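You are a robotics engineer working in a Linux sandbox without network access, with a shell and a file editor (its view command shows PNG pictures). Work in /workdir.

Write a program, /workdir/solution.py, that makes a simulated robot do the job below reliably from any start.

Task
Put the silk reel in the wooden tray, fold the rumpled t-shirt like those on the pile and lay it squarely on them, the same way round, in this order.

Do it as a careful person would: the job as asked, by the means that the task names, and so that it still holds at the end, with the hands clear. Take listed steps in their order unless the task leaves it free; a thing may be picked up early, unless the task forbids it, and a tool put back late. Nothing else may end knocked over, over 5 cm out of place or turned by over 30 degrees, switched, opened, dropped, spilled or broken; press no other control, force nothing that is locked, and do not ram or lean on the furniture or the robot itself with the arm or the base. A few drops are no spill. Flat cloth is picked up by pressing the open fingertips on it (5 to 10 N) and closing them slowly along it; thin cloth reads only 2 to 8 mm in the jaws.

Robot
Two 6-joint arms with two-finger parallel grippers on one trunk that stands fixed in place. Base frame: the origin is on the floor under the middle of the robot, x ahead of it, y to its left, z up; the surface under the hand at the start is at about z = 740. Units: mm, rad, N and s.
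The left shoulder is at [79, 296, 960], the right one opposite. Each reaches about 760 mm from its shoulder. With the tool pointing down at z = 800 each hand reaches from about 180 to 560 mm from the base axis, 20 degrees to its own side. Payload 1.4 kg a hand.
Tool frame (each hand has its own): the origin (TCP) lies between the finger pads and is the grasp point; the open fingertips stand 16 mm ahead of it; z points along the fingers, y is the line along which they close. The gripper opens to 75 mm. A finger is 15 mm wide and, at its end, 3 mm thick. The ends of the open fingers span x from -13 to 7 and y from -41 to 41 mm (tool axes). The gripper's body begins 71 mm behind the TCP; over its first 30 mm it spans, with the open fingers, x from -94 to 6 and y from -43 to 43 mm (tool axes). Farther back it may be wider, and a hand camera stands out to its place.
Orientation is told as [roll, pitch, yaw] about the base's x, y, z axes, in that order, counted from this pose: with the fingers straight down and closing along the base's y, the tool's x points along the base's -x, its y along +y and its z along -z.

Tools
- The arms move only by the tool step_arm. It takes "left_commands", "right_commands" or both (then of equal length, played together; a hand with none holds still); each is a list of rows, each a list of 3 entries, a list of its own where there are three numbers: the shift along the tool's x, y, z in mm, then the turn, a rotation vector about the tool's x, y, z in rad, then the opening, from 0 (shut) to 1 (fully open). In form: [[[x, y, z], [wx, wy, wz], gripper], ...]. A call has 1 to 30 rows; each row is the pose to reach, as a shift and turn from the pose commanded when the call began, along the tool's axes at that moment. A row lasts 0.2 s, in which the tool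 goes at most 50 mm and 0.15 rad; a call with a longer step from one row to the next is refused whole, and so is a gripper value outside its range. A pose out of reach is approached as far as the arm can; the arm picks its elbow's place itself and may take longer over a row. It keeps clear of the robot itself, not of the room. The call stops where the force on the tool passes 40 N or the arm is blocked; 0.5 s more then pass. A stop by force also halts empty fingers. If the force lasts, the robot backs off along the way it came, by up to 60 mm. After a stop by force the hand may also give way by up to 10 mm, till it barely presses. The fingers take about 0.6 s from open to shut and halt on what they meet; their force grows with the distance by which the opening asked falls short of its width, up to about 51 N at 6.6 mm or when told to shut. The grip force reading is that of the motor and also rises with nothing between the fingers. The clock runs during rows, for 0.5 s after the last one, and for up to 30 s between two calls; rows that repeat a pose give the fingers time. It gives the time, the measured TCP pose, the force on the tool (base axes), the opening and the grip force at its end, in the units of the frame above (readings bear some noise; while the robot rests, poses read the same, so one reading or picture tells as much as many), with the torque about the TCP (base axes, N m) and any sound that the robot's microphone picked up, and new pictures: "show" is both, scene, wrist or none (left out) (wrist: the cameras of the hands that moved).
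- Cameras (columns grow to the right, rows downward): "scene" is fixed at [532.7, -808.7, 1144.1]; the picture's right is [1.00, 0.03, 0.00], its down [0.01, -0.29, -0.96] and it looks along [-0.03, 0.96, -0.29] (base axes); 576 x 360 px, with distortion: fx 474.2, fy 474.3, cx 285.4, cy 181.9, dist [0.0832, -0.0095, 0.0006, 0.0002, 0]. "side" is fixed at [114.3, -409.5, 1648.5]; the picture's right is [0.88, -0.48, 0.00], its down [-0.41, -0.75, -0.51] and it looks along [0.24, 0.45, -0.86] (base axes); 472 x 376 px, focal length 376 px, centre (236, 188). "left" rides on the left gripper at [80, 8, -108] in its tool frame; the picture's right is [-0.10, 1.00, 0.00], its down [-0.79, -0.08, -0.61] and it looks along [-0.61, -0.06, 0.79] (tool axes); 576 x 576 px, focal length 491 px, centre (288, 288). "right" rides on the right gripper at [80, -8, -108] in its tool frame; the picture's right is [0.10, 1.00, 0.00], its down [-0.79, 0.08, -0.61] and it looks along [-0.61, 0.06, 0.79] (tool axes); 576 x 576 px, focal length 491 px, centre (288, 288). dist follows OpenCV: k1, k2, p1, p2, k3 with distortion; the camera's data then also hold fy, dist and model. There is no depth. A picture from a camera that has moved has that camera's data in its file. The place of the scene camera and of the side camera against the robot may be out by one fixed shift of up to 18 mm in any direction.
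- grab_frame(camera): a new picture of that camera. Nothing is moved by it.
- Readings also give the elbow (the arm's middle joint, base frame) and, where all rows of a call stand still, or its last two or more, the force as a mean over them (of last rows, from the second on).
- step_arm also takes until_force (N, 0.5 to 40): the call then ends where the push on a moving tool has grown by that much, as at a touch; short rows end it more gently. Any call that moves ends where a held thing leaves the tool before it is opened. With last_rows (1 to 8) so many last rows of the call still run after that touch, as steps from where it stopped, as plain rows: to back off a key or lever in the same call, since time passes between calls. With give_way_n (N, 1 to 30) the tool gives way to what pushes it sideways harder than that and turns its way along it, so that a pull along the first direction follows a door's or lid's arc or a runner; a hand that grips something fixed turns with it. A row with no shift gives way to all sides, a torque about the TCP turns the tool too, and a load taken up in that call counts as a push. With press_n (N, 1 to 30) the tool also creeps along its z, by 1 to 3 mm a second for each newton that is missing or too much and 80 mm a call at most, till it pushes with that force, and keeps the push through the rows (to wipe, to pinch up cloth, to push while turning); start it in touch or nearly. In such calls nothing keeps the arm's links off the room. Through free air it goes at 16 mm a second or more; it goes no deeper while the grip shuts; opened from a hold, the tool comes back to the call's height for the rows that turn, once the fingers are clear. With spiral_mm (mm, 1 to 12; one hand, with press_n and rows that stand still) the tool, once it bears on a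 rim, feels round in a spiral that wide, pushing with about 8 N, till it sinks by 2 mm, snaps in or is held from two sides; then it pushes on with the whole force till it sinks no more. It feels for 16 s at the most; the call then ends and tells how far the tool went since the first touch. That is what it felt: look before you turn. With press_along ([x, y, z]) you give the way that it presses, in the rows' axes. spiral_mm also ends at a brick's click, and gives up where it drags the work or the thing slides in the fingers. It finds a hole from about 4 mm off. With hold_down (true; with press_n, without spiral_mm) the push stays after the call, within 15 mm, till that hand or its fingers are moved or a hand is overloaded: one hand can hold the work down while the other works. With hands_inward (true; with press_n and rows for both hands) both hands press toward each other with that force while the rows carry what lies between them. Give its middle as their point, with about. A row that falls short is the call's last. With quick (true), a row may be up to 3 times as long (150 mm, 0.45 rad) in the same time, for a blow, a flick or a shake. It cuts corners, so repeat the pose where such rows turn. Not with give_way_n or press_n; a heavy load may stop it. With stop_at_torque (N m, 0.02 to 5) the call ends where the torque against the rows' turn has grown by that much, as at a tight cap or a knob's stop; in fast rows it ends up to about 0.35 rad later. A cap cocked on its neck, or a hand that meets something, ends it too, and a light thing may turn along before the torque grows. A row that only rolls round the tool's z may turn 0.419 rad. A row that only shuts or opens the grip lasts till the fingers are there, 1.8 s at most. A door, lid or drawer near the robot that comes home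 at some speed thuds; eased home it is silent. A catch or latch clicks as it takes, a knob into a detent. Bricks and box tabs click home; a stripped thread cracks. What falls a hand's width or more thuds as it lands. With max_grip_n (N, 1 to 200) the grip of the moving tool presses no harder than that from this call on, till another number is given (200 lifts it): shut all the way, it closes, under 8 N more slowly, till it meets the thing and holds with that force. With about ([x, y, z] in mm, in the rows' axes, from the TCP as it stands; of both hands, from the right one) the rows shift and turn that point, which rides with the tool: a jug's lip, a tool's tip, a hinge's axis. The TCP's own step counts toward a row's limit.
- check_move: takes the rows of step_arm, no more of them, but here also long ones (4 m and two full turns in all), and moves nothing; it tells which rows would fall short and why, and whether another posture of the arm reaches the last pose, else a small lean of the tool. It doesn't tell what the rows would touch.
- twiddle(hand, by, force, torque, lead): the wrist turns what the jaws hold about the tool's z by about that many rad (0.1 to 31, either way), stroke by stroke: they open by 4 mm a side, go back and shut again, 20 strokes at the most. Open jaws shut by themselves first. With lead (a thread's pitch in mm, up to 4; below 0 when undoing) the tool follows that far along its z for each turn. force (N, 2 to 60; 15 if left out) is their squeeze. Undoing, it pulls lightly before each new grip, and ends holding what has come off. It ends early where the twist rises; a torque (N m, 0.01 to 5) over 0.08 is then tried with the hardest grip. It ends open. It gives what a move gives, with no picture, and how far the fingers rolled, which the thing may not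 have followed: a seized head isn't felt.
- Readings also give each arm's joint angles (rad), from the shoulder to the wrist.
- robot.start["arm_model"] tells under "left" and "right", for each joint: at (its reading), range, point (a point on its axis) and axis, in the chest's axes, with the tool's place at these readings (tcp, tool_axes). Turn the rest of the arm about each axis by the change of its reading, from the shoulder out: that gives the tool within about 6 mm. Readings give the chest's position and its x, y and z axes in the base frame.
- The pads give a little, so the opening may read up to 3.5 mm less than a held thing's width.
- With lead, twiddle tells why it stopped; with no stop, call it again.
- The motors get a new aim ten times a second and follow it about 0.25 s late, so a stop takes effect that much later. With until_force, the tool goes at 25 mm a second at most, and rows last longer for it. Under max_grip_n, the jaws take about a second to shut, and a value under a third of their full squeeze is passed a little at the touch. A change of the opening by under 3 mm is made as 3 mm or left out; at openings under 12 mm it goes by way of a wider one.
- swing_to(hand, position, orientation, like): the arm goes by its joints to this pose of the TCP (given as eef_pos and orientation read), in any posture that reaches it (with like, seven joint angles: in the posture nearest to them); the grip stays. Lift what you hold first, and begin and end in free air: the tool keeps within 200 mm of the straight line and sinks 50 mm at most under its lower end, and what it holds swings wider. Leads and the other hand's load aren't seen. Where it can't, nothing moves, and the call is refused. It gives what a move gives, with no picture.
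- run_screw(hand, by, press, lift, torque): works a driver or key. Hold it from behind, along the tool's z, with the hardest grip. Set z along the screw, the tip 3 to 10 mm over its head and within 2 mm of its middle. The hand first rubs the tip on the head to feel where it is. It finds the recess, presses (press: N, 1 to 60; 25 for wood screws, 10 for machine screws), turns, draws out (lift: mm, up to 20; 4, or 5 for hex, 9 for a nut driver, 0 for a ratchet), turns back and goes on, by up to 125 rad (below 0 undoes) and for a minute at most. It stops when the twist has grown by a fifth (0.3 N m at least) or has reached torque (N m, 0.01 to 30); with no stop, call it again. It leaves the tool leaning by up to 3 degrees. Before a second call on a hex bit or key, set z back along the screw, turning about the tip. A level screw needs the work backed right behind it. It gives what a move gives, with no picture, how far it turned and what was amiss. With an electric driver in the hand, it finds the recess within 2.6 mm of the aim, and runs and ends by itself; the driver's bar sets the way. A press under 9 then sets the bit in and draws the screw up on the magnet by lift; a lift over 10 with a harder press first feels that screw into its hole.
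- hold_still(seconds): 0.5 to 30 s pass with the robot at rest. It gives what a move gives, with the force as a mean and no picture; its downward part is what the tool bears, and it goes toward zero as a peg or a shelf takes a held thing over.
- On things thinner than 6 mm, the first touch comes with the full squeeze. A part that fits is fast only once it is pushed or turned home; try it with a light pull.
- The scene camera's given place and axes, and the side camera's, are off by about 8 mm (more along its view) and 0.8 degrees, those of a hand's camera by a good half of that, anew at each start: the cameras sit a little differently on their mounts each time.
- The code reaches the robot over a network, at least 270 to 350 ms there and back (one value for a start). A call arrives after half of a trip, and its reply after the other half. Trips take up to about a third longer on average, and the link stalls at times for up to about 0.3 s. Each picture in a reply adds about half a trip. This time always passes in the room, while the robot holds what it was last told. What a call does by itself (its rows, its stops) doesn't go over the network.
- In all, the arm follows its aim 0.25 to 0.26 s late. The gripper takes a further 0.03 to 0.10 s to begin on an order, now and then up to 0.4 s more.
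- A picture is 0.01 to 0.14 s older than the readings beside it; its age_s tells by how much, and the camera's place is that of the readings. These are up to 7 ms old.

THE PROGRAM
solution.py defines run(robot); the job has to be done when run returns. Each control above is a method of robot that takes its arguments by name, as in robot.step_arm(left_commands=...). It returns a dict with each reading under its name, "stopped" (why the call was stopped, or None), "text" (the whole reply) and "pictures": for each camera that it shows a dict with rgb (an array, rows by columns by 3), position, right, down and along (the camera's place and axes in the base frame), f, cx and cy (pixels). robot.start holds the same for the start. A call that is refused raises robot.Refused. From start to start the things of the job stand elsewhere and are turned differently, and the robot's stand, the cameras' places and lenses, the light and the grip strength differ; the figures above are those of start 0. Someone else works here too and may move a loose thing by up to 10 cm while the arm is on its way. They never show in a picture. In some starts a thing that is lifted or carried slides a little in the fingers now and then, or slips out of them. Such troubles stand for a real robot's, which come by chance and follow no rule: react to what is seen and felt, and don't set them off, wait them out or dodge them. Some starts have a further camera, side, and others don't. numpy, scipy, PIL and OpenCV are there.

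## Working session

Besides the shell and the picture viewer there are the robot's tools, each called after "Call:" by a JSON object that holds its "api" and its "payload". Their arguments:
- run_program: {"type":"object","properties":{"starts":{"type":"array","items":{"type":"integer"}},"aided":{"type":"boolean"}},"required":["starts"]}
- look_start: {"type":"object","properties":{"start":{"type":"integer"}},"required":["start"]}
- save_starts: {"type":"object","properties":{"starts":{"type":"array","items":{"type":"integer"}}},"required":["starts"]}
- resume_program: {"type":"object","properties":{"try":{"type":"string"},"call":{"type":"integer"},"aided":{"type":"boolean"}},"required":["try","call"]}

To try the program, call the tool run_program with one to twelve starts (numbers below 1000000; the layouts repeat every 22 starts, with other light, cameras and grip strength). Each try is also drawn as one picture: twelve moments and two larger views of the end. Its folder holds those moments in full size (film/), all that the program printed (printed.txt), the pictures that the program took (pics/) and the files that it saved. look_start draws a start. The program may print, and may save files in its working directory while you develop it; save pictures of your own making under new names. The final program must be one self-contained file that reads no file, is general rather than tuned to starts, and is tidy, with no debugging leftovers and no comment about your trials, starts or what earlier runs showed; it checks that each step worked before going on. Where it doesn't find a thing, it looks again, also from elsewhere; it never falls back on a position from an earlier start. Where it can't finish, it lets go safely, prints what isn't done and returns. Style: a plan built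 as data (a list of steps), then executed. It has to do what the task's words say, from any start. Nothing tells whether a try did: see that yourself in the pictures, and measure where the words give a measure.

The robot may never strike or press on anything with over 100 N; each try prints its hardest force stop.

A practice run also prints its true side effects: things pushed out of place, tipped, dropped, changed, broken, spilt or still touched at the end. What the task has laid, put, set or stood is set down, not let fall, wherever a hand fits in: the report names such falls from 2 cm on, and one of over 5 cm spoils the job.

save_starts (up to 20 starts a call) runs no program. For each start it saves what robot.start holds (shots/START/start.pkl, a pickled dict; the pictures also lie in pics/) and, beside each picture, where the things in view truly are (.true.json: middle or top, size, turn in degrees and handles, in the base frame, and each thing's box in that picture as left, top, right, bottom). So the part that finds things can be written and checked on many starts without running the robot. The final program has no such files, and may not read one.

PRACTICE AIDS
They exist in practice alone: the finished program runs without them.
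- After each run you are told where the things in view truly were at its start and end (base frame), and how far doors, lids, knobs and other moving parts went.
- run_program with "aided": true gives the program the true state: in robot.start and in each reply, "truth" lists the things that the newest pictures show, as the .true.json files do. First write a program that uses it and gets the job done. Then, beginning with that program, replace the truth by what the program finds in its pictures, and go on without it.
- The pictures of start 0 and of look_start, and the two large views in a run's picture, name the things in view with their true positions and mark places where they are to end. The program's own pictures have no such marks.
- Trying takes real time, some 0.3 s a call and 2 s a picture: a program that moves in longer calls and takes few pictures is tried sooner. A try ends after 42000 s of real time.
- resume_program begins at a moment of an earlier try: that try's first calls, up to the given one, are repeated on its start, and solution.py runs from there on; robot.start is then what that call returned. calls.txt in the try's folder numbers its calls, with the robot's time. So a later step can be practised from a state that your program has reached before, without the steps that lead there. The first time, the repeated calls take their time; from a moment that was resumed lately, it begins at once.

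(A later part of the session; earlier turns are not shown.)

```bash
cd /workdir/dev && cat src/80_cloth.py src/82_fold.py
```

```text
# ---------------------------------------------------------------- handling cloth
# A spot is a goal for a pinch, measured from a place on the cloth's edge where "out" points away from the cloth.

Spot = namedtuple("Spot", "goal edge out opening")


def spot(hand, edge, out, inset, opening, rise=0.0, closing=None):
    """A pinch inset from the edge, whose jaws close across the edge unless another heading is given.

    The fingertips stand on a line that slopes up from the edge by the rise."""
    place = edge - inset * out
    yaw = facing(hand, place, heading(out) if closing is None else closing)
    roll = -rise * direction(yaw + np.pi / 2) @ out
    return Spot(Goal(at_height(place, rise * opening / 4), yaw, 0.1, LEVEL, roll), edge, out, opening)


def edge_shift(view, spot, level):
    """How much farther out than expected the view shows the spot's edge."""
    steps = np.arange(-30, 31.0)
    band = Frame(spot.edge, heading(spot.out)).placed(np.stack(np.meshgrid(steps, np.arange(-4, 5.0)), axis=-1))
    cloth, table = (view.read(layer, at_height(band, level)).mean(axis=0) for layer in (view.colours.cloth, view.colours.table))
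    agreement = np.cumsum(cloth - table)
    best = agreement.argmax()
    if agreement[best] < 4 or agreement[best] - agreement[-1] < 2:
        raise Trouble("the edge of the shirt is not where it was")
    return steps[best] + 0.5


def press_and_close(rig, station, force, level):
    rig.move(lifted(station, 2 * level + 6), speed=150)
    rig.move(station, speed=100)
    arms = {hand: rig.arms[hand] for hand in station}
    rig.play({hand: [arm.told + share * (arm.pressing(force) - arm.told) for share in (0.2, 0.4, 0.6, 0.8, 1, 1)]
              for hand, arm in arms.items()})
    steps = int(max(arm.opening for arm in arms.values()) - 7) // 8
    rig.play({hand: [arm.told] * (steps + 1) for hand, arm in arms.items()},
             {hand: [*np.linspace(arm.opening, 14, steps + 1)[1:], 0.0] for hand, arm in arms.items()})


def pinch(rig, spots, force, level, least=1.5):
    """Pinches up cloth that lies about level mm high; a hand that misses tries again with a wider bite.

    Returns the spots as they were taken."""
    taken, waiting = {}, list(spots)
    for wider in (0, 6, 12):
        for hand in waiting:
            rig.open_with_next_move([hand], spots[hand].opening + wider)
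        edges = {hand: spots[hand].goal._replace(p=at_height(spots[hand].edge - 10 * spots[hand].out, level)) for hand in waiting}
        views = rig.look(rig.backed_off(edges, 85))
        for hand in waiting:
            goal, _, out, opening = spots[hand]
            shift = (edge_shift(views[hand], spots[hand], level) - wider / 2) * out
            taken[hand] = spots[hand]._replace(goal=goal._replace(p=goal.p + [*shift, 0]), opening=opening + wider)
            rig.arms[hand].held_from = lifted({hand: taken[hand].goal}, level + 8)[hand]
        station = {hand: taken[hand].goal for hand in waiting}
        try:
            press_and_close(rig, station, force, level)
            rig.move(lifted(station, 10), speed=60)
        except Stopped:
            rig.move(lifted(station, 10), speed=60)
        waiting = [hand for hand in station if not least <= rig.width(hand) < 20]
        if not waiting:
            return taken
        rig.set_jaws(waiting, [24.0])
        rig.move(lifted(rig.goals(waiting), 30))
    raise Trouble("the fingers get no hold of the shirt")


def let_go(rig, opening, sweep=(0.0, 0.0)):
    """Opens both hands a little, strokes the pinched ridge flat along the sweep, and draws them up."""
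    rig.set_jaws(HANDS, [opening])
    swept = shifted(rig.goals(), [*sweep, 2], CARRY)
    rig.move(swept, lifted(swept, 25), lifted(swept, 80), speed=120)
    rig.open_with_next_move()


def see_shirt(job, frame, targets, level):
    """Looks at pairs of places of a frame, then at whatever part of the shirt was not in view; notes its outline."""
    rig, views = job.rig, []
    for pair in targets:
        views += rig.look({hand: watching(hand, frame.at(*place), level) for hand, place in zip(HANDS, pair)}).values()
    beside_pile = clearance(painted(job.pile.frame.placed(FOLDED))) > 22
    for _ in range(3):
        seen = TableMap(views, level)
        found = outlines(solid(seen.cloth & beside_pile, 4), 15000)
        if not found:
            views += gaze(rig, SURVEY)
            continue
        job.shirt = found[0]
        cut = job.shirt[read_map(clearance(solid(~seen.seen, 6)), job.shirt) < 5]
        if len(cut) < 12:
            return
        place = cut[len(cut) // 2]
        views.append(rig.look(alone(nearer_hand(place), watching(nearer_hand(place), place, level)))[nearer_hand(place)])
    if not found:
        raise Trouble("the shirt is not to be seen")


def span_at(points, a, axis=0):
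    """The least and the greatest of the other coordinate where an outline crosses a line."""
    other = points[abs(points[:, axis] - a) < 6, 1 - axis]
    if not len(other):
        raise Trouble("the shirt has lost its shape")
    return other.min(), other.max()


# ---------------------------------------------------------------- folding the shirt
# The shirt is hung by its right fold line and laid face down, which folds that side in. Then the other side is
# folded in, and the shoulders over to the hem. The strip's frame points to the collar; in it the left hand works
# at the lesser coordinates.

SLEEVE = np.array([(108, 165), (81, 115), (0, 0), (-82, 62), (-68, 90)], float)   # about its tip, toward the collar
CORNER = np.array([(110, 0), (0, 0), (0, 110)], float)                            # side seam and hem
FOOTPRINT = dotted(np.array([(200, 105), (-222, 105), (-222, -160), (-40, -160), (92, -245), (222, -57), (222, 57)]), 40)
WIDTH = 188.0
A = dict(tab=28, opening=32, ropening=32, inset=18, force=7, least=1.5)
B = dict(down=10, inset=12, opening=26, hem_inset=10, hem_opening=26, loop=(8, 18), gap=16, sweep=28, end=16, turn=0.0,
         arc=((0.15, 0.3), (0.4, 0.5), (0.62, 0.46), (0.82, 0.22), (1, 0)))
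C = dict(spread=0, back=12, inset=12, opening=36, lean=(0.4, -0.7), force=8, gap=22, sweep=45, end=20, lag=106, drag=(-80, 48, 165),
         arc=((0.2, 160), (0.42, 140), (0.62, 95), (0.82, 52)))
D = dict(inset=18, opening=44, force=9, length=165, rise=0.0, gap=40)


def find_side(outline, collar):
    """The frames of the sleeve and of the hem's corner that lie flat on the right of a shirt seen with its collar ahead."""
    sleeve, miss = fit_edge(SLEEVE, outline, outline[::3], collar + np.radians(np.arange(-40, 41, 5)))
    near = outline[np.linalg.norm(outline - sleeve.at(-290, 100), axis=1) < 130]
    if miss > 6 or not len(near):
        raise Trouble("the shirt shows no flat sleeve")
    corner, miss = fit_edge(CORNER, outline, near, sleeve.angle + np.radians(np.arange(-40, 36, 5)))
    if miss > 6:
        raise Trouble("the shirt shows no flat corner")
    return sleeve, corner


def place_for_strip(job):
    """Where to lay the shirt, so that it keeps clear of the other things and every fold is in reach."""
    others = job.others | (painted(job.tray.frame.placed(box(TRAY_SIZE))) > 0)
    frames = [Frame(middle, np.radians(angle)) for angle in range(-175, -70, 10)
              for middle in np.mgrid[440:561:20, -110:111:20].reshape(2, -1).T]
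    costs = crowding(read_map(clearance(others), np.array([f.placed(FOOTPRINT) for f in frames])).min(axis=1), 30, 8)
    costs += [crowding(f.at(186, -255)[0], 225, 12) + crowding(f.angle, np.radians(-120), 0.1) for f in frames]
    hopeful = np.argsort(costs)[:200]
    frames, costs = [frames[i] for i in hopeful], costs[hopeful]

    def goal(hand, frame, a, u, h, closing=None):
        place = frame.at(a, u)
        if closing is None:
            return Goal(at_height(place, h), azimuth(hand, place), 0.1, (2, 2, 9, 0.8, 2))
        return Goal(at_height(place, h), facing(hand, place, frame.angle + closing), 0.1, (1, 1, 0.15, 0.3, 0.02))

    hardest = (((-186, -255, 345), (186, -255, 345)), ((-186, 88, 8), (186, 88, 8)),
               ((-200, -142, 0, np.pi / 2), (88, -230, 0, np.pi / 2)), ((190, -80, 0, 0), (190, 80, 0, 0)),
               ((265, -80, 160), (265, 80, 160)), ((-45, -80, 0, np.pi / 2), (-45, 80, 0, np.pi / 2)))
    for pair in hardest:
        costs += postures(job.rig.arms, [{hand: goal(hand, f, *pair[i]) for i, hand in enumerate(HANDS)} for f in frames])[1]
    return frames[np.argmin(costs)]


def lies_face_up(job):
    frame = Frame(job.shirt.mean(axis=0), 0.0)
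    see_shirt(job, frame, (((90, 110), (100, -140)), ((-110, 90), (-110, -130))), 3)
    return area(job.shirt) > 80000


def turn_face_down(job):
    rig = job.rig
    sleeve, corner = find_side(job.shirt, 0.0)
    strip = job.strip = place_for_strip(job)
    tab = float(np.clip(220 - corner.at(0, 54)[0], A["tab"], 50))
    spots = {"left": spot("left", corner.at(0, 54), -corner.along, tab, A["opening"], closing=corner.angle + np.pi / 2),
             "right": spot("right", sleeve.at(100, 151), sleeve.along, A["inset"], A["ropening"], closing=sleeve.angle + np.pi / 2)}
    station = {hand: taken.goal for hand, taken in pinch(rig, spots, A["force"], 3, A["least"]).items()}
    span = 425 - A["inset"] - tab

    def line(frame, u, h, slack=0):
        return {hand: Goal(at_height(frame.at(a, u), h), frame.angle, 0.0, CARRY)
                for hand, a in zip(HANDS, (186 - span + slack, 186))}

    start, angle = (station["left"].p + station["right"].p)[:2] / 2, heading(station["right"].p - station["left"].p)
    swing = [line(Frame(start + (strip.at(0, -262) - start) * s ** 2 + np.sin(np.pi * s) * np.array([50, -40]),
                        angle + (strip.angle - angle) * s), 0, h, 10)
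             for s, h in ((0.03, 270), (0.15, 375), (0.3, 375), (0.45, 375), (0.6, 375), (0.8, 375), (1, 375))]
    rig.move(lifted(station, 110, CARRY), *swing, speed=160, rest=3)
    check_hold(rig)
    rig.move(*(line(strip, u, h) for u, h in ((-260, 350), (-192, 290), (-70, 190), (30, 90), (75, 28), (88, 8))), speed=120)
    let_go(rig, 20.0)


def lies_face_down(job):
    see_shirt(job, job.strip, (((-160, -90), (170, 40)), ((130, -150), (-120, 50))), 4)
    points = job.strip.of(job.shirt)
    slope, edge = np.polyfit(*np.transpose([(a, span_at(points, a)[1]) for a in range(-170, 171, 20)]), 1)
    job.strip = Frame(job.strip.at(0, edge - WIDTH / 2), job.strip.angle + np.arctan(slope))
    return 95000 < area(job.shirt) < 130000 and np.ptp(points[:, 0]) > 400


def fold_other_side(job):
    rig, strip = job.rig, job.strip
    sleeve, corner = find_side(job.shirt, strip.angle)
    cuff = unit(SLEEVE[3])
    out = unit(B["turn"] * np.array([-cuff[1], cuff[0]]) @ sleeve.axes - (1 - B["turn"]) * strip.across)
    spots = {"left": spot("left", corner.at(18, 0), -corner.across, B["hem_inset"], B["hem_opening"]),
             "right": spot("right", sleeve.placed(B["down"] * cuff), out, B["inset"], B["opening"])}
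    taken = pinch(rig, spots, 7, 3)
    stations = [{} for _ in B["arc"]]
    for hand, loop in zip(HANDS, B["loop"]):
        goal = taken[hand].goal
        flap = -WIDTH / 2 - strip.of(goal.p)[1] - taken[hand].opening / 2
        for station, (share, rise) in zip(stations, B["arc"]):
            place = goal.p[:2] + share * (2 * flap - loop) * strip.across
            station[hand] = goal._replace(p=at_height(place, B["end"] + rise * flap), slack=CARRY)
    rig.move(*stations, speed=110)
    check_hold(rig)
    let_go(rig, B["gap"], B["sweep"] * strip.across)


def fit_strip(job, ends, length):
    """Sets the strip's frame between its long sides, with the origin on its straight end."""
    shape = np.array([(-ends * length, 90), (0, 90), (0, -90), (-ends * length, -90)], float)
    end = ends * np.max(ends * job.strip.of(job.shirt)[:, 0])
    origins = job.strip.placed(np.mgrid[-30:31:5, -30:31:5].reshape(2, -1).T + [end, 0])
    return fit_edge(shape, job.shirt, origins, job.strip.angle + np.radians(np.arange(-20, 21, 4)))


def is_a_strip(job):
    see_shirt(job, job.strip, (((-160, -40), (170, 40)), ((150, -60), (-120, 50))), 8)
    job.hem, miss = fit_strip(job, -1, 360)
    return miss < 12 and np.ptp(job.hem.of(job.shirt)[:, 1]) < WIDTH + 45


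def fold_in_half(job):
    rig, hem = job.rig, job.hem
    points, spots = hem.of(job.shirt), {}

    def leaning(goal, lean, slack):
        return goal._replace(tilt=-lean * np.sign(direction(goal.yaw) @ hem.along), slack=slack)

    for index, hand in enumerate(HANDS):
        side = span_at(points, points[:, 0].max() - 60)[index]
        a = span_at(points, side + SIDE[hand] * 16, 1)[1] - C["back"]
        corner = spot(hand, hem.at(a, span_at(points, a - 10)[index]), -SIDE[hand] * hem.across, C["inset"], C["opening"])
        spots[hand] = corner._replace(goal=leaning(corner.goal, C["lean"][0], (0.5, 0.5, 0.1, 0.08, 0.01)))
    taken = pinch(rig, spots, C["force"], 8)
    held = {hand: hem.of(t.goal.p) for hand, t in taken.items()}
    start = np.mean([a for a, _ in held.values()])

    def hold(a, h, turn):
        station = {}
        for hand, (own, u) in held.items():
            ahead, higher = (own - start) * direction(np.pi * turn)
            place = at_height(hem.at(a + ahead, u - SIDE[hand] * C["spread"]), h + higher)
            station[hand] = leaning(taken[hand].goal._replace(p=place), np.interp(turn, (0, 1), C["lean"]), (0.7, 0.7, 0.2, 0.2, 1.0))
        return station

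    target, less, high = C["drag"]
    far = hem.of(job.strip.at(target, 0))[0] + start - less
    rig.move(hold(start - 4, 40, 0.1), hold(start + 0.3 * (far - start), 0.8 * high, 0.25), hold(far, high, 0.3), speed=100, rest=1)
    end = far - start + C["lag"]
    rig.move(*(hold(far + (end - far) * share, h, 0.3 + 0.7 * share) for share, h in (*C["arc"], (1, C["end"]))), speed=100)
    check_hold(rig)
    let_go(rig, C["gap"], -C["sweep"] * hem.along)
    job.strip = Frame(hem.at(end + 75, 0), hem.angle)


def is_folded(job):
    see_shirt(job, job.strip, (((-70, -60), (70, 90)), ((70, -90), (-70, 60))), 14)
    job.fold, miss = fit_strip(job, 1, 170)
    length, width = np.ptp(job.fold.of(job.shirt), axis=0)
    return miss < 12 and length < 270 and width < WIDTH + 45


def lay_on_pile(job):
    rig, fold, length = job.rig, job.fold, D["length"]
    job.pile = locate(rig, "pile", find_pile, job.pile, PILE_HEIGHT)
    sides = span_at(fold.of(job.shirt), -length)
    spots = {hand: spot(hand, fold.at(-length, u), -SIDE[hand] * fold.across, D["inset"], D["opening"], D["rise"])
             for hand, u in zip(HANDS, sides)}
    taken = pinch(rig, spots, D["force"], 12, 3.0)
    middle = np.mean([t.goal.p[:2] for t in taken.values()], axis=0)
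    half = norm(taken["left"].goal.p[:2] - middle) - D.get("slack", 8)
    pile = job.pile.frame
    start, target = Frame(middle, fold.angle), Frame(pile.at(-110, 0), wrap(pile.angle) - np.pi)

    def hold(frame, a, h, tilt=0.6):
        return {hand: Goal(at_height(frame.at(a, -SIDE[hand] * half), h), t.goal.yaw - fold.angle + frame.angle, tilt, CARRY)
                for hand, t in taken.items()}

    high = length + 75
    rig.move(hold(start, 10, 60), hold(start, 60, 170), hold(start, 100, high), speed=120, rest=1)
    check_hold(rig)
    between = Frame((start.at(100, 0) + target.at(-60, 0)) / 2, target.angle)
    rig.move(hold(between, 0, high), hold(target, -15, high), speed=150, rest=3)
    arc = ((15, length + 5, 0.6), (0.35 * length, 0.88 * length, 0.6), (0.72 * length, 0.58 * length, 0.5),
           (0.95 * length, 0.28 * length, 0.4), (length, 18, 0.3))
    rig.move(*(hold(target, -a, PILE_HEIGHT + h, tilt) for a, h, tilt in arc), speed=100)
    let_go(rig, D["gap"])


def lies_on_pile(job):
    return True
```

```bash
cd /workdir/dev && cat src/00_head.py src/10_geometry.py src/12_paths.py src/20_views.py
```

```text
"""Put the silk reel in the tray, fold the t-shirt and lay it on the pile."""
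from collections import namedtuple

import cv2
import numpy as np
from scipy.linalg import block_diag
from scipy.ndimage import map_coordinates
from scipy.optimize import least_squares
from scipy.spatial.transform import Rotation

cv2.setNumThreads(1)

HANDS = ("left", "right")
SIDE = {"left": 1.0, "right": -1.0}
OTHER = {"left": "right", "right": "left"}
TABLE_Z, TABLE_FRONT = 740.0, 200.0      # the top, and from where on it is in easy reach
OPEN = 75.0


class Trouble(Exception):
    """A step cannot be finished."""


class Stopped(Trouble):
    """A move was cut short."""


# ---------------------------------------------------------------- geometry and kinematics

Pose = namedtuple("Pose", "p R")
DOWN = np.diag([-1.0, 1.0, -1.0])
TIP = np.array([-2.0, 0.0, 16.0])            # middle between the fingertips, from the TCP in tool axes
WRIST_TO_TIP = TIP + [44.0, 0.0, 166.3]
UPPER_ARM, FOREARM = 264.0, np.hypot(245.0, 60.0)
LINK_OFFSETS = np.array([(0, 0, 0), (20, 0, 0), (0, 0, UPPER_ARM), (245, 0, 60), (0, 0, -74), (0, 0, 0)])
JOINT_AXES = (2, 1, 1, 1, 0, 2)
JOINT_ZEROS = np.array([0, 0, -np.pi / 2, -np.pi / 2, 0, 0])
JOINT_LOW = np.array([-2.55, -1.50, 0.30, -1.55, -1.55, -2.07])
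JOINT_HIGH = np.array([2.55, 2.02, 3.02, 1.55, 1.55, 2.07])


def turned(axis, angle):
    """The turn about a base axis (0, 1 or 2), for one angle or an array of them."""
    i, j = (axis + 1) % 3, (axis + 2) % 3
    R = np.zeros(np.shape(angle) + (3, 3))
    R[..., axis, axis] = 1
    R[..., i, i] = R[..., j, j] = np.cos(angle)
    R[..., j, i], R[..., i, j] = np.sin(angle), -np.sin(angle)
    return R


def rotvec(R):
    return Rotation.from_matrix(R).as_rotvec()


def norm(v):
    return float(np.linalg.norm(v))


def unit(v):
    return np.asarray(v, float) / max(norm(v), 1e-9)


def wrap(a):
    return (a + np.pi) % (2 * np.pi) - np.pi


def heading(v):
    return np.arctan2(np.asarray(v)[..., 1], np.asarray(v)[..., 0])


def direction(a):
    return np.array([np.cos(a), np.sin(a)])


def resampled(track, times, new_times):
    return np.column_stack([np.interp(new_times, times, column) for column in np.transpose(track)])


def at_height(xy, h):
    """The point h mm over the table at xy, for one place or many."""
    return np.insert(np.asarray(xy, float)[..., :2], 2, TABLE_Z + h, axis=-1)


def shoulder(hand):
    return np.array([60.0, 300.0 * SIDE[hand], 960.0])


def azimuth(hand, p):
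    return heading(np.asarray(p)[:2] - shoulder(hand)[:2])


def reach(hand, p):
    return norm(np.asarray(p)[:2] - shoulder(hand)[:2])


def attitude(yaw, tilt=0.0):
    """Fingers down, the camera facing along yaw, then the fingertips swung out that way by tilt."""
    return turned(2, yaw) @ turned(1, -np.asarray(tilt)) @ DOWN


def angles_of(R):
    """The yaw and the tilt of an attitude."""
    yaw = wrap(heading(R[:, 1]) - np.pi / 2)
    return yaw, np.arctan2(R[:2, 2] @ direction(yaw), -R[2, 2])


def forward(hand, q):
    """The fingertips' pose at joint angles q (one set or many), with each link's origin and axes."""
    p, R = shoulder(hand) + np.zeros(q.shape[:-1] + (3,)), np.eye(3)
    origins, frames = [], []
    for joint, axis in enumerate(JOINT_AXES):
        p = p + R @ LINK_OFFSETS[joint]
        R = R @ turned(axis, q[..., joint] + JOINT_ZEROS[joint])
        origins.append(p)
        frames.append(R)
    return Pose(p + R @ DOWN @ WRIST_TO_TIP, R @ DOWN), origins, frames


def inverse(hand, pose):
    """The joint angles for a fingertip pose; a pose too far away gives a stretched arm."""
    w = pose.p - pose.R @ WRIST_TO_TIP - shoulder(hand)
    swing = heading(w)
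    A = turned(2, -swing) @ pose.R
    lean = np.arcsin(np.clip(A[1, 2], -1, 1))
    pitch = np.arctan2(-A[0, 2], -A[2, 2])
    G = turned(0, -lean) @ turned(1, -pitch) @ A @ DOWN
    r, z = np.hypot(w[0], w[1]) - 20 + 74 * np.sin(pitch), w[2] + 74 * np.cos(pitch)
    bend = np.arccos(np.clip((r * r + z * z - UPPER_ARM ** 2 - FOREARM ** 2) / (2 * UPPER_ARM * FOREARM), -1, 1))
    lift = np.arctan2(r, z) - np.arctan2(FOREARM * np.sin(bend), UPPER_ARM + FOREARM * np.cos(bend))
    elbow = bend + np.arctan2(60, 245)
    return np.array([swing, lift, elbow, pitch + np.pi - lift - elbow, lean, heading(G[:, 0])])


def load_torques(origins, frames, point, weight):
    """The torque (N m) about each joint of a weight (N) that hangs at a point."""
    torques = []
    for origin, frame, axis in zip(origins, frames, JOINT_AXES):
        lever = point - origin
        torques.append(lever[..., 0] * frame[..., 1, axis] - lever[..., 1] * frame[..., 0, axis])
    return 1e-3 * weight * np.stack(torques, axis=-1)


def weight_torques(hand, q):
    """The torque of the arm's own weight about each joint."""
    tool, origins, frames = forward(hand, q)
    parts = ((11.8, (origins[1] + origins[2]) / 2, 1), (9.8, (origins[2] + origins[3]) / 2, 2),
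             (13.7, origins[4] + 60 * tool.R[..., 2], 4))
    return sum(load_torques(origins, frames, centre, weight) * (np.arange(6) <= last) for weight, centre, last in parts)


def bent(q, torques, errors):
    """The angles at which the links truly stand when the joints read q."""
    return q + errors[:6] + torques * [0, errors[6], errors[7], errors[8], errors[8], 0]


# ---------------------------------------------------------------- planning the way of both arms
# A goal is a place for the fingertips with a wished yaw, tilt and roll (the left fingertip higher than the right).
# Its slack tells how much each may be missed: mm across, mm in height, and rad of yaw, tilt and roll.

Goal = namedtuple("Goal", "p yaw tilt slack roll", defaults=(0.0,))
ROAM, LOOK = (60, 12, 2.0, 1.5, 2.0), (8, 8, 0.08, 0.05, 0.2)
CARRY, LEVEL = (0.7, 0.7, 0.5, 0.6, 1.0), (0.5, 0.5, 0.2, 0.3, 0.01)
KNOT_SPACING, JOINT_STEP, WRIST_TURN = 35.0, 0.3, 1.85
PLATFORM_FRONT, PLATFORM_Z, PLATFORM_HALF = 165.0, 845.5, 26.5
SIDE_ROOM = 490.0          # an arm swings out no farther than this, unless the table was seen to go on

# An arm as balls (link, x, y, z, radius): the hand with its camera, the wrist, the forearm and the upper arm.
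BALLS = np.array([(5, -36, 0, -146, 24), (5, -39, 42, -91, 14), (5, -39, -42, -91, 14), (5, 41, 48, -98, 20),
                  (5, 41, -48, -98, 20), (5, 0, 0, -51, 32), (5, 0, 0, 0, 34), (5, -64, 0, -53, 10),
                  (5, -122, 0, -44, 18), (4, 55, 0, 0, 38), (4, 106, 0, 0, 42), (3, 0, 0, 0, 44)]
                 + [(2, x, 0, 60, 36) for x in (200, 155, 110, 65, 20)]
                 + [(1, 0, 0, z, 45) for z in (50, 105, 160, 215)] + [(2, 0, 0, 0, 56)], float)
RADII = BALLS[:, 4]
HAND_PART, UPPER_PART = slice(1, 10), slice(17, 21)


def ball_centres(hand, q):
    _, origins, frames = forward(hand, q)
    return np.stack([origins[int(ball[0])] + frames[int(ball[0])] @ ball[1:4] for ball in BALLS], axis=-2)


def ball_gaps(a, b, radii_a, radii_b):
    """For each ball of a, the gap to the nearest ball of b."""
    squares = (a * a).sum(axis=-1)[..., None] + (b * b).sum(axis=-1)[..., None, :] - 2 * a @ b.swapaxes(-1, -2)
    return (np.sqrt(np.maximum(squares, 1e-6)) - radii_b).min(axis=-1) - radii_a


def crowding(room, wanted, scale):
    return (np.maximum(wanted - room, 0) / scale) ** 2


def shortcomings(arms, q, goals, margin):
    """How badly the joint angles (..., knot, hand, joint) miss the goals or crowd joint ends and obstacles."""
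    terms, centres = [], []
    for index, hand in enumerate(HANDS):
        own, goal = q[..., index, :], goals[hand]
        tip = arms[hand].true_pose(own)
        terms += [(tip.p - goal.p) / goal.slack[:, [0, 0, 1]],
                  (wrap(heading(tip.R[..., 1]) - np.pi / 2 - goal.yaw) / goal.slack[:, 2])[..., None],
                  (tip.R[..., 2] - attitude(goal.yaw, goal.tilt)[..., 2]) / goal.slack[:, 3:4],
                  ((tip.R[..., 2, 1] - goal.roll) / goal.slack[:, 4])[..., None],
                  crowding(np.minimum(own - JOINT_LOW, JOINT_HIGH - own), 0.14 + margin / 300, 0.035),
                  crowding(own[..., 2:3], 0.9, 0.4)]
        centres.append(ball_centres(hand, own))
        near, radii = centres[-1][..., HAND_PART, :], RADII[HAND_PART]
        ahead, beside = near[..., 0] - PLATFORM_FRONT, abs(near[..., 2] - PLATFORM_Z) - PLATFORM_HALF
        to_platform = np.hypot(np.maximum(ahead, 0), np.maximum(beside, 0)) + np.minimum(np.maximum(ahead, beside), 0)
        to_arm = ball_gaps(near, centres[-1][..., UPPER_PART, :], radii, RADII[UPPER_PART])
        terms += [crowding(gap, wanted + margin, scale) for gap, wanted, scale in
                  ((to_platform - radii, 24, 7), (to_arm, 30, 10), (near[..., 2] - radii - TABLE_Z, 40, 10))]
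        terms.append(crowding(arms[hand].side_room - SIDE[hand] * centres[-1][..., 1] - RADII, 0, 4))
    apart = 40 + margin + 0.4 * np.maximum(*(goals[hand].slack[:, :1] for hand in HANDS))
    return np.concatenate(terms + [crowding(ball_gaps(*centres, RADII, RADII), apart, 10)], axis=-1)


def within_turn(hand, goal):
    """The goal with no more of its yaw than the wrist can give."""
    outward = azimuth(hand, goal.p)
    return goal._replace(yaw=np.clip(goal.yaw, outward - WRIST_TURN, outward + WRIST_TURN))


def knots_through(arms, stations, way):
    """Goals at short steps from where the hands are through the stations; a hand left out stays."""
    last = {hand: arms[hand].goal for hand in HANDS}
    knots = {hand: [] for hand in HANDS}
    for station in stations:
        ends = {hand: within_turn(hand, station.get(hand, last[hand])) for hand in HANDS}
        count = max(int(norm(ends[hand].p - last[hand].p) / KNOT_SPACING + abs(ends[hand].yaw - last[hand].yaw) / 0.4)
                    for hand in HANDS) + 1
        for hand in HANDS:
            a, b = last[hand], ends[hand]
            for s in np.arange(1, count + 1) / count:
                slack = way if way and s < 1 and hand in station else b.slack
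                knots[hand].append(Goal(*(u + (v - u) * s for u, v in zip(a[:3], b[:3])), slack, b.roll))
        last = ends
    return knots


def first_guess(hand, goal):
    """Joint angles for a goal, with the fingers swung outward as far as reach demands."""
    outward = azimuth(hand, goal.p)
    for swing in np.arange(0, 1.6, 0.1):
        R = turned(2, outward) @ turned(1, -swing) @ turned(2, -outward) @ attitude(goal.yaw, goal.tilt)
        q = inverse(hand, Pose(goal.p, R))
        if q[2] > 0.7 and q[3] < 1.45:
            break
    return np.clip(q, JOINT_LOW + 0.2, JOINT_HIGH - 0.1)


def smooth_path(arms, knots, margin=0.0):
    """The joint angles (knot, hand, joint) that best meet the knots on a smooth way from the present ones."""
    goals = {hand: Goal(*map(np.array, zip(*knots[hand]))) for hand in HANDS}
    q = np.array([[first_guess(hand, goal) for goal in knots[hand]] for hand in HANDS]).swapaxes(0, 1)
    start, count = np.array([[arms[hand].q for hand in HANDS]]), len(q)
    steps = np.kron(np.eye(count) - np.eye(count, k=-1), np.eye(12)) / JOINT_STEP
    stiffness, nudges = steps.T @ steps, 1e-5 * np.eye(13, 12, k=-1).reshape(13, 1, 2, 6)

    def cost(path):
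        return np.sum(shortcomings(arms, path, goals, margin) ** 2) + np.sum((steps @ (path - start).ravel()) ** 2)

    best, damping = cost(q), 30.0
    for _ in range(60):
        misses = shortcomings(arms, q + nudges, goals, margin)
        slopes = (misses[1:] - misses[0]).swapaxes(0, 1) / 1e-5
        curvature = block_diag(*(slopes @ slopes.swapaxes(1, 2))) + stiffness
        gradient = (slopes @ misses[0][..., None]).ravel() + stiffness @ (q - start).ravel()
        while damping < 1e8:
            trial = q - np.linalg.solve(curvature + damping * np.eye(q.size), gradient).reshape(q.shape)
            if cost(trial) < best:
                break
            damping *= 4
        else:
            break
        gain, q, damping = best - cost(trial), trial, damping / 3
        best -= gain
        if gain < 0.002 * count and damping < 100:
            break
    return q


def postures(arms, stations):
    """For each of many stations, the best joint angles of both arms and how badly they meet it."""
    goals = {hand: Goal(*map(np.array, zip(*(station[hand] for station in stations)))) for hand in HANDS}
    q = np.array([[first_guess(hand, station[hand]) for hand in HANDS] for station in stations])
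    nudges, damping = 1e-5 * np.eye(13, 12, k=-1).reshape(13, 1, 2, 6), np.full(len(q), 30.0)
    best = np.sum(shortcomings(arms, q, goals, 0) ** 2, axis=1)
    for _ in range(14):
        misses = shortcomings(arms, q + nudges, goals, 0)
        slopes = (misses[1:] - misses[0]).swapaxes(0, 1) / 1e-5
        curvature = slopes @ slopes.swapaxes(1, 2) + damping[:, None, None] * np.eye(12)
        trial = q - np.linalg.solve(curvature, slopes @ misses[0][..., None]).reshape(q.shape)
        cost = np.sum(shortcomings(arms, trial, goals, 0) ** 2, axis=1)
        better = cost < best
        q[better], best[better] = trial[better], cost[better]
        damping *= np.where(better, 0.4, 8)
    return q, best


def facing(hand, place, closing):
    """The yaw nearest to the arm's own heading at which the jaws close along a heading."""
    outward = azimuth(hand, place)
    return outward + wrap(2 * (closing - np.pi / 2 - outward)) / 2


def shifted(station, shift, slack=None):
    return {hand: goal._replace(p=goal.p + shift, slack=slack or goal.slack) for hand, goal in station.items()}


def lifted(station, h, slack=None):
    return shifted(station, [0, 0, h], slack)


# ---------------------------------------------------------------- pictures

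CLEAR_OF_GRIPPER = [(0, 0), (575, 0), (575, 290), (450, 165), (385, 165), (385, 380),
                    (205, 380), (205, 165), (130, 165), (0, 300)]
Colours = namedtuple("Colours", "table cloth wood red")


def classify(rgb):
    """Sorts the pixels by colour into green table, yellow cloth, brown wood and dark red thread."""
    r, g, b = cv2.split(cv2.GaussianBlur(rgb, (0, 0), 1.0).astype(np.float32) + 4)
    redness, yellowness = np.log(r / g), np.log(g / b)
    table = (redness < -0.07) & (yellowness < 0.2)
    cloth = (redness > -0.1) & (yellowness > np.maximum(0.18, 0.1 + 1.25 * redness))
    glare = (g > 222) & (r > 222) & ~cloth
    patches = cv2.connectedComponents(cv2.dilate(np.uint8(glare), np.ones((7, 7))))[1]
    amid_cloth = np.bincount(patches.ravel(), (np.float32(cloth) - table).ravel()) > 0
    return Colours(table=table, cloth=cloth | glare & (amid_cloth[patches] | (yellowness > 0.04)),
                   wood=(redness > 0.16) & (redness < 0.7) & (yellowness > 0.03) & (yellowness < 1.15 * redness),
                   red=(redness > 0.42) & (yellowness < 0.6 * redness) & (r < 0.66 * cv2.dilate(r, np.ones((101, 101)))))


class View:
    """A picture from a hand's camera, with the arm's readings at that moment."""

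    def __init__(self, arm, picture, reading):
        self.arm, self.rgb, self.colours = arm, picture["rgb"], classify(picture["rgb"])
        self.K = np.array([[picture["f"], 0, picture["cx"] - 0.5], [0, picture["f"], picture["cy"] - 0.5], [0, 0, 1]])
        self.q = inverse(arm.hand, reading)
        self.torques = weight_torques(arm.hand, self.q)
        axes = np.column_stack([picture["right"], picture["down"], picture["along"]])
        self.mount = Pose(reading.R.T @ (picture["position"] - reading.p), reading.R.T @ axes)
        self.camera = self.camera_with(arm.errors)
        self.jaws_open = arm.opening == OPEN

    def clear(self):
        """The part of the picture that neither the fingers nor what they hold can hide."""
        mask = self.arm.clear.copy()
        mask[[0, -1]] = mask[:, [0, -1]] = 0
        if not self.jaws_open:
            mask[198:, 170:406] = 0
        return mask

    def camera_with(self, errors):
        tool = forward(self.arm.hand, bent(self.q, self.torques, errors))[0]
        mount = remounted(self.mount, errors)
        return Pose(tool.p + tool.R @ mount.p, tool.R @ mount.R)

    def rays(self, pixels):
        pixels = np.asarray(pixels, float).reshape(-1, 2)
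        return np.column_stack([pixels, np.ones(len(pixels))]) @ np.linalg.inv(self.K).T

    def to_plane(self, pixels, h=0.0):
        """Where the pixels lie if they show something h mm over the table."""
        d = self.rays(pixels) @ self.camera.R.T
        return self.camera.p[:2] + d[:, :2] * ((TABLE_Z + h - self.camera.p[2]) / np.minimum(d[:, 2:], -1e-3))

    def project(self, points):
        u = (points - self.camera.p) @ self.camera.R @ self.K.T
        return u[..., :2] / np.maximum(u[..., 2:], 1e-3)

    def read(self, layer, points):
        """The values of a layer of the picture at points of the room; zero outside the picture."""
        return map_coordinates(np.float32(layer), np.moveaxis(self.project(points)[..., ::-1], -1, 0), order=1)

    def homography(self, origin, step, h=0.0):
        """From a grid over the table (columns along x, rows along y) to the picture."""
        c = self.camera.p
        return self.K @ self.camera.R.T @ np.array([[step, 0, origin[0] - c[0]], [0, step, origin[1] - c[1]],
                                                    [0, 0, TABLE_Z + h - c[2]]])

    def warp(self, image, origin, size, step, h=0.0):
        return cv2.warpPerspective(image, self.homography(origin, step, h), size,
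                                   flags=cv2.WARP_INVERSE_MAP | cv2.INTER_LINEAR)

    def depths(self, h=0.0):
        """For each pixel, how far ahead of the camera the level h mm over the table lies."""
        a = self.camera.R[2] @ np.linalg.inv(self.K)
        rows, columns = np.ogrid[:self.rgb.shape[0], :self.rgb.shape[1]]
        slope = np.minimum(a[0] * columns + a[1] * rows + a[2], -1e-3)
        return ((TABLE_Z + h - self.camera.p[2]) / slope).astype(np.float32)
```

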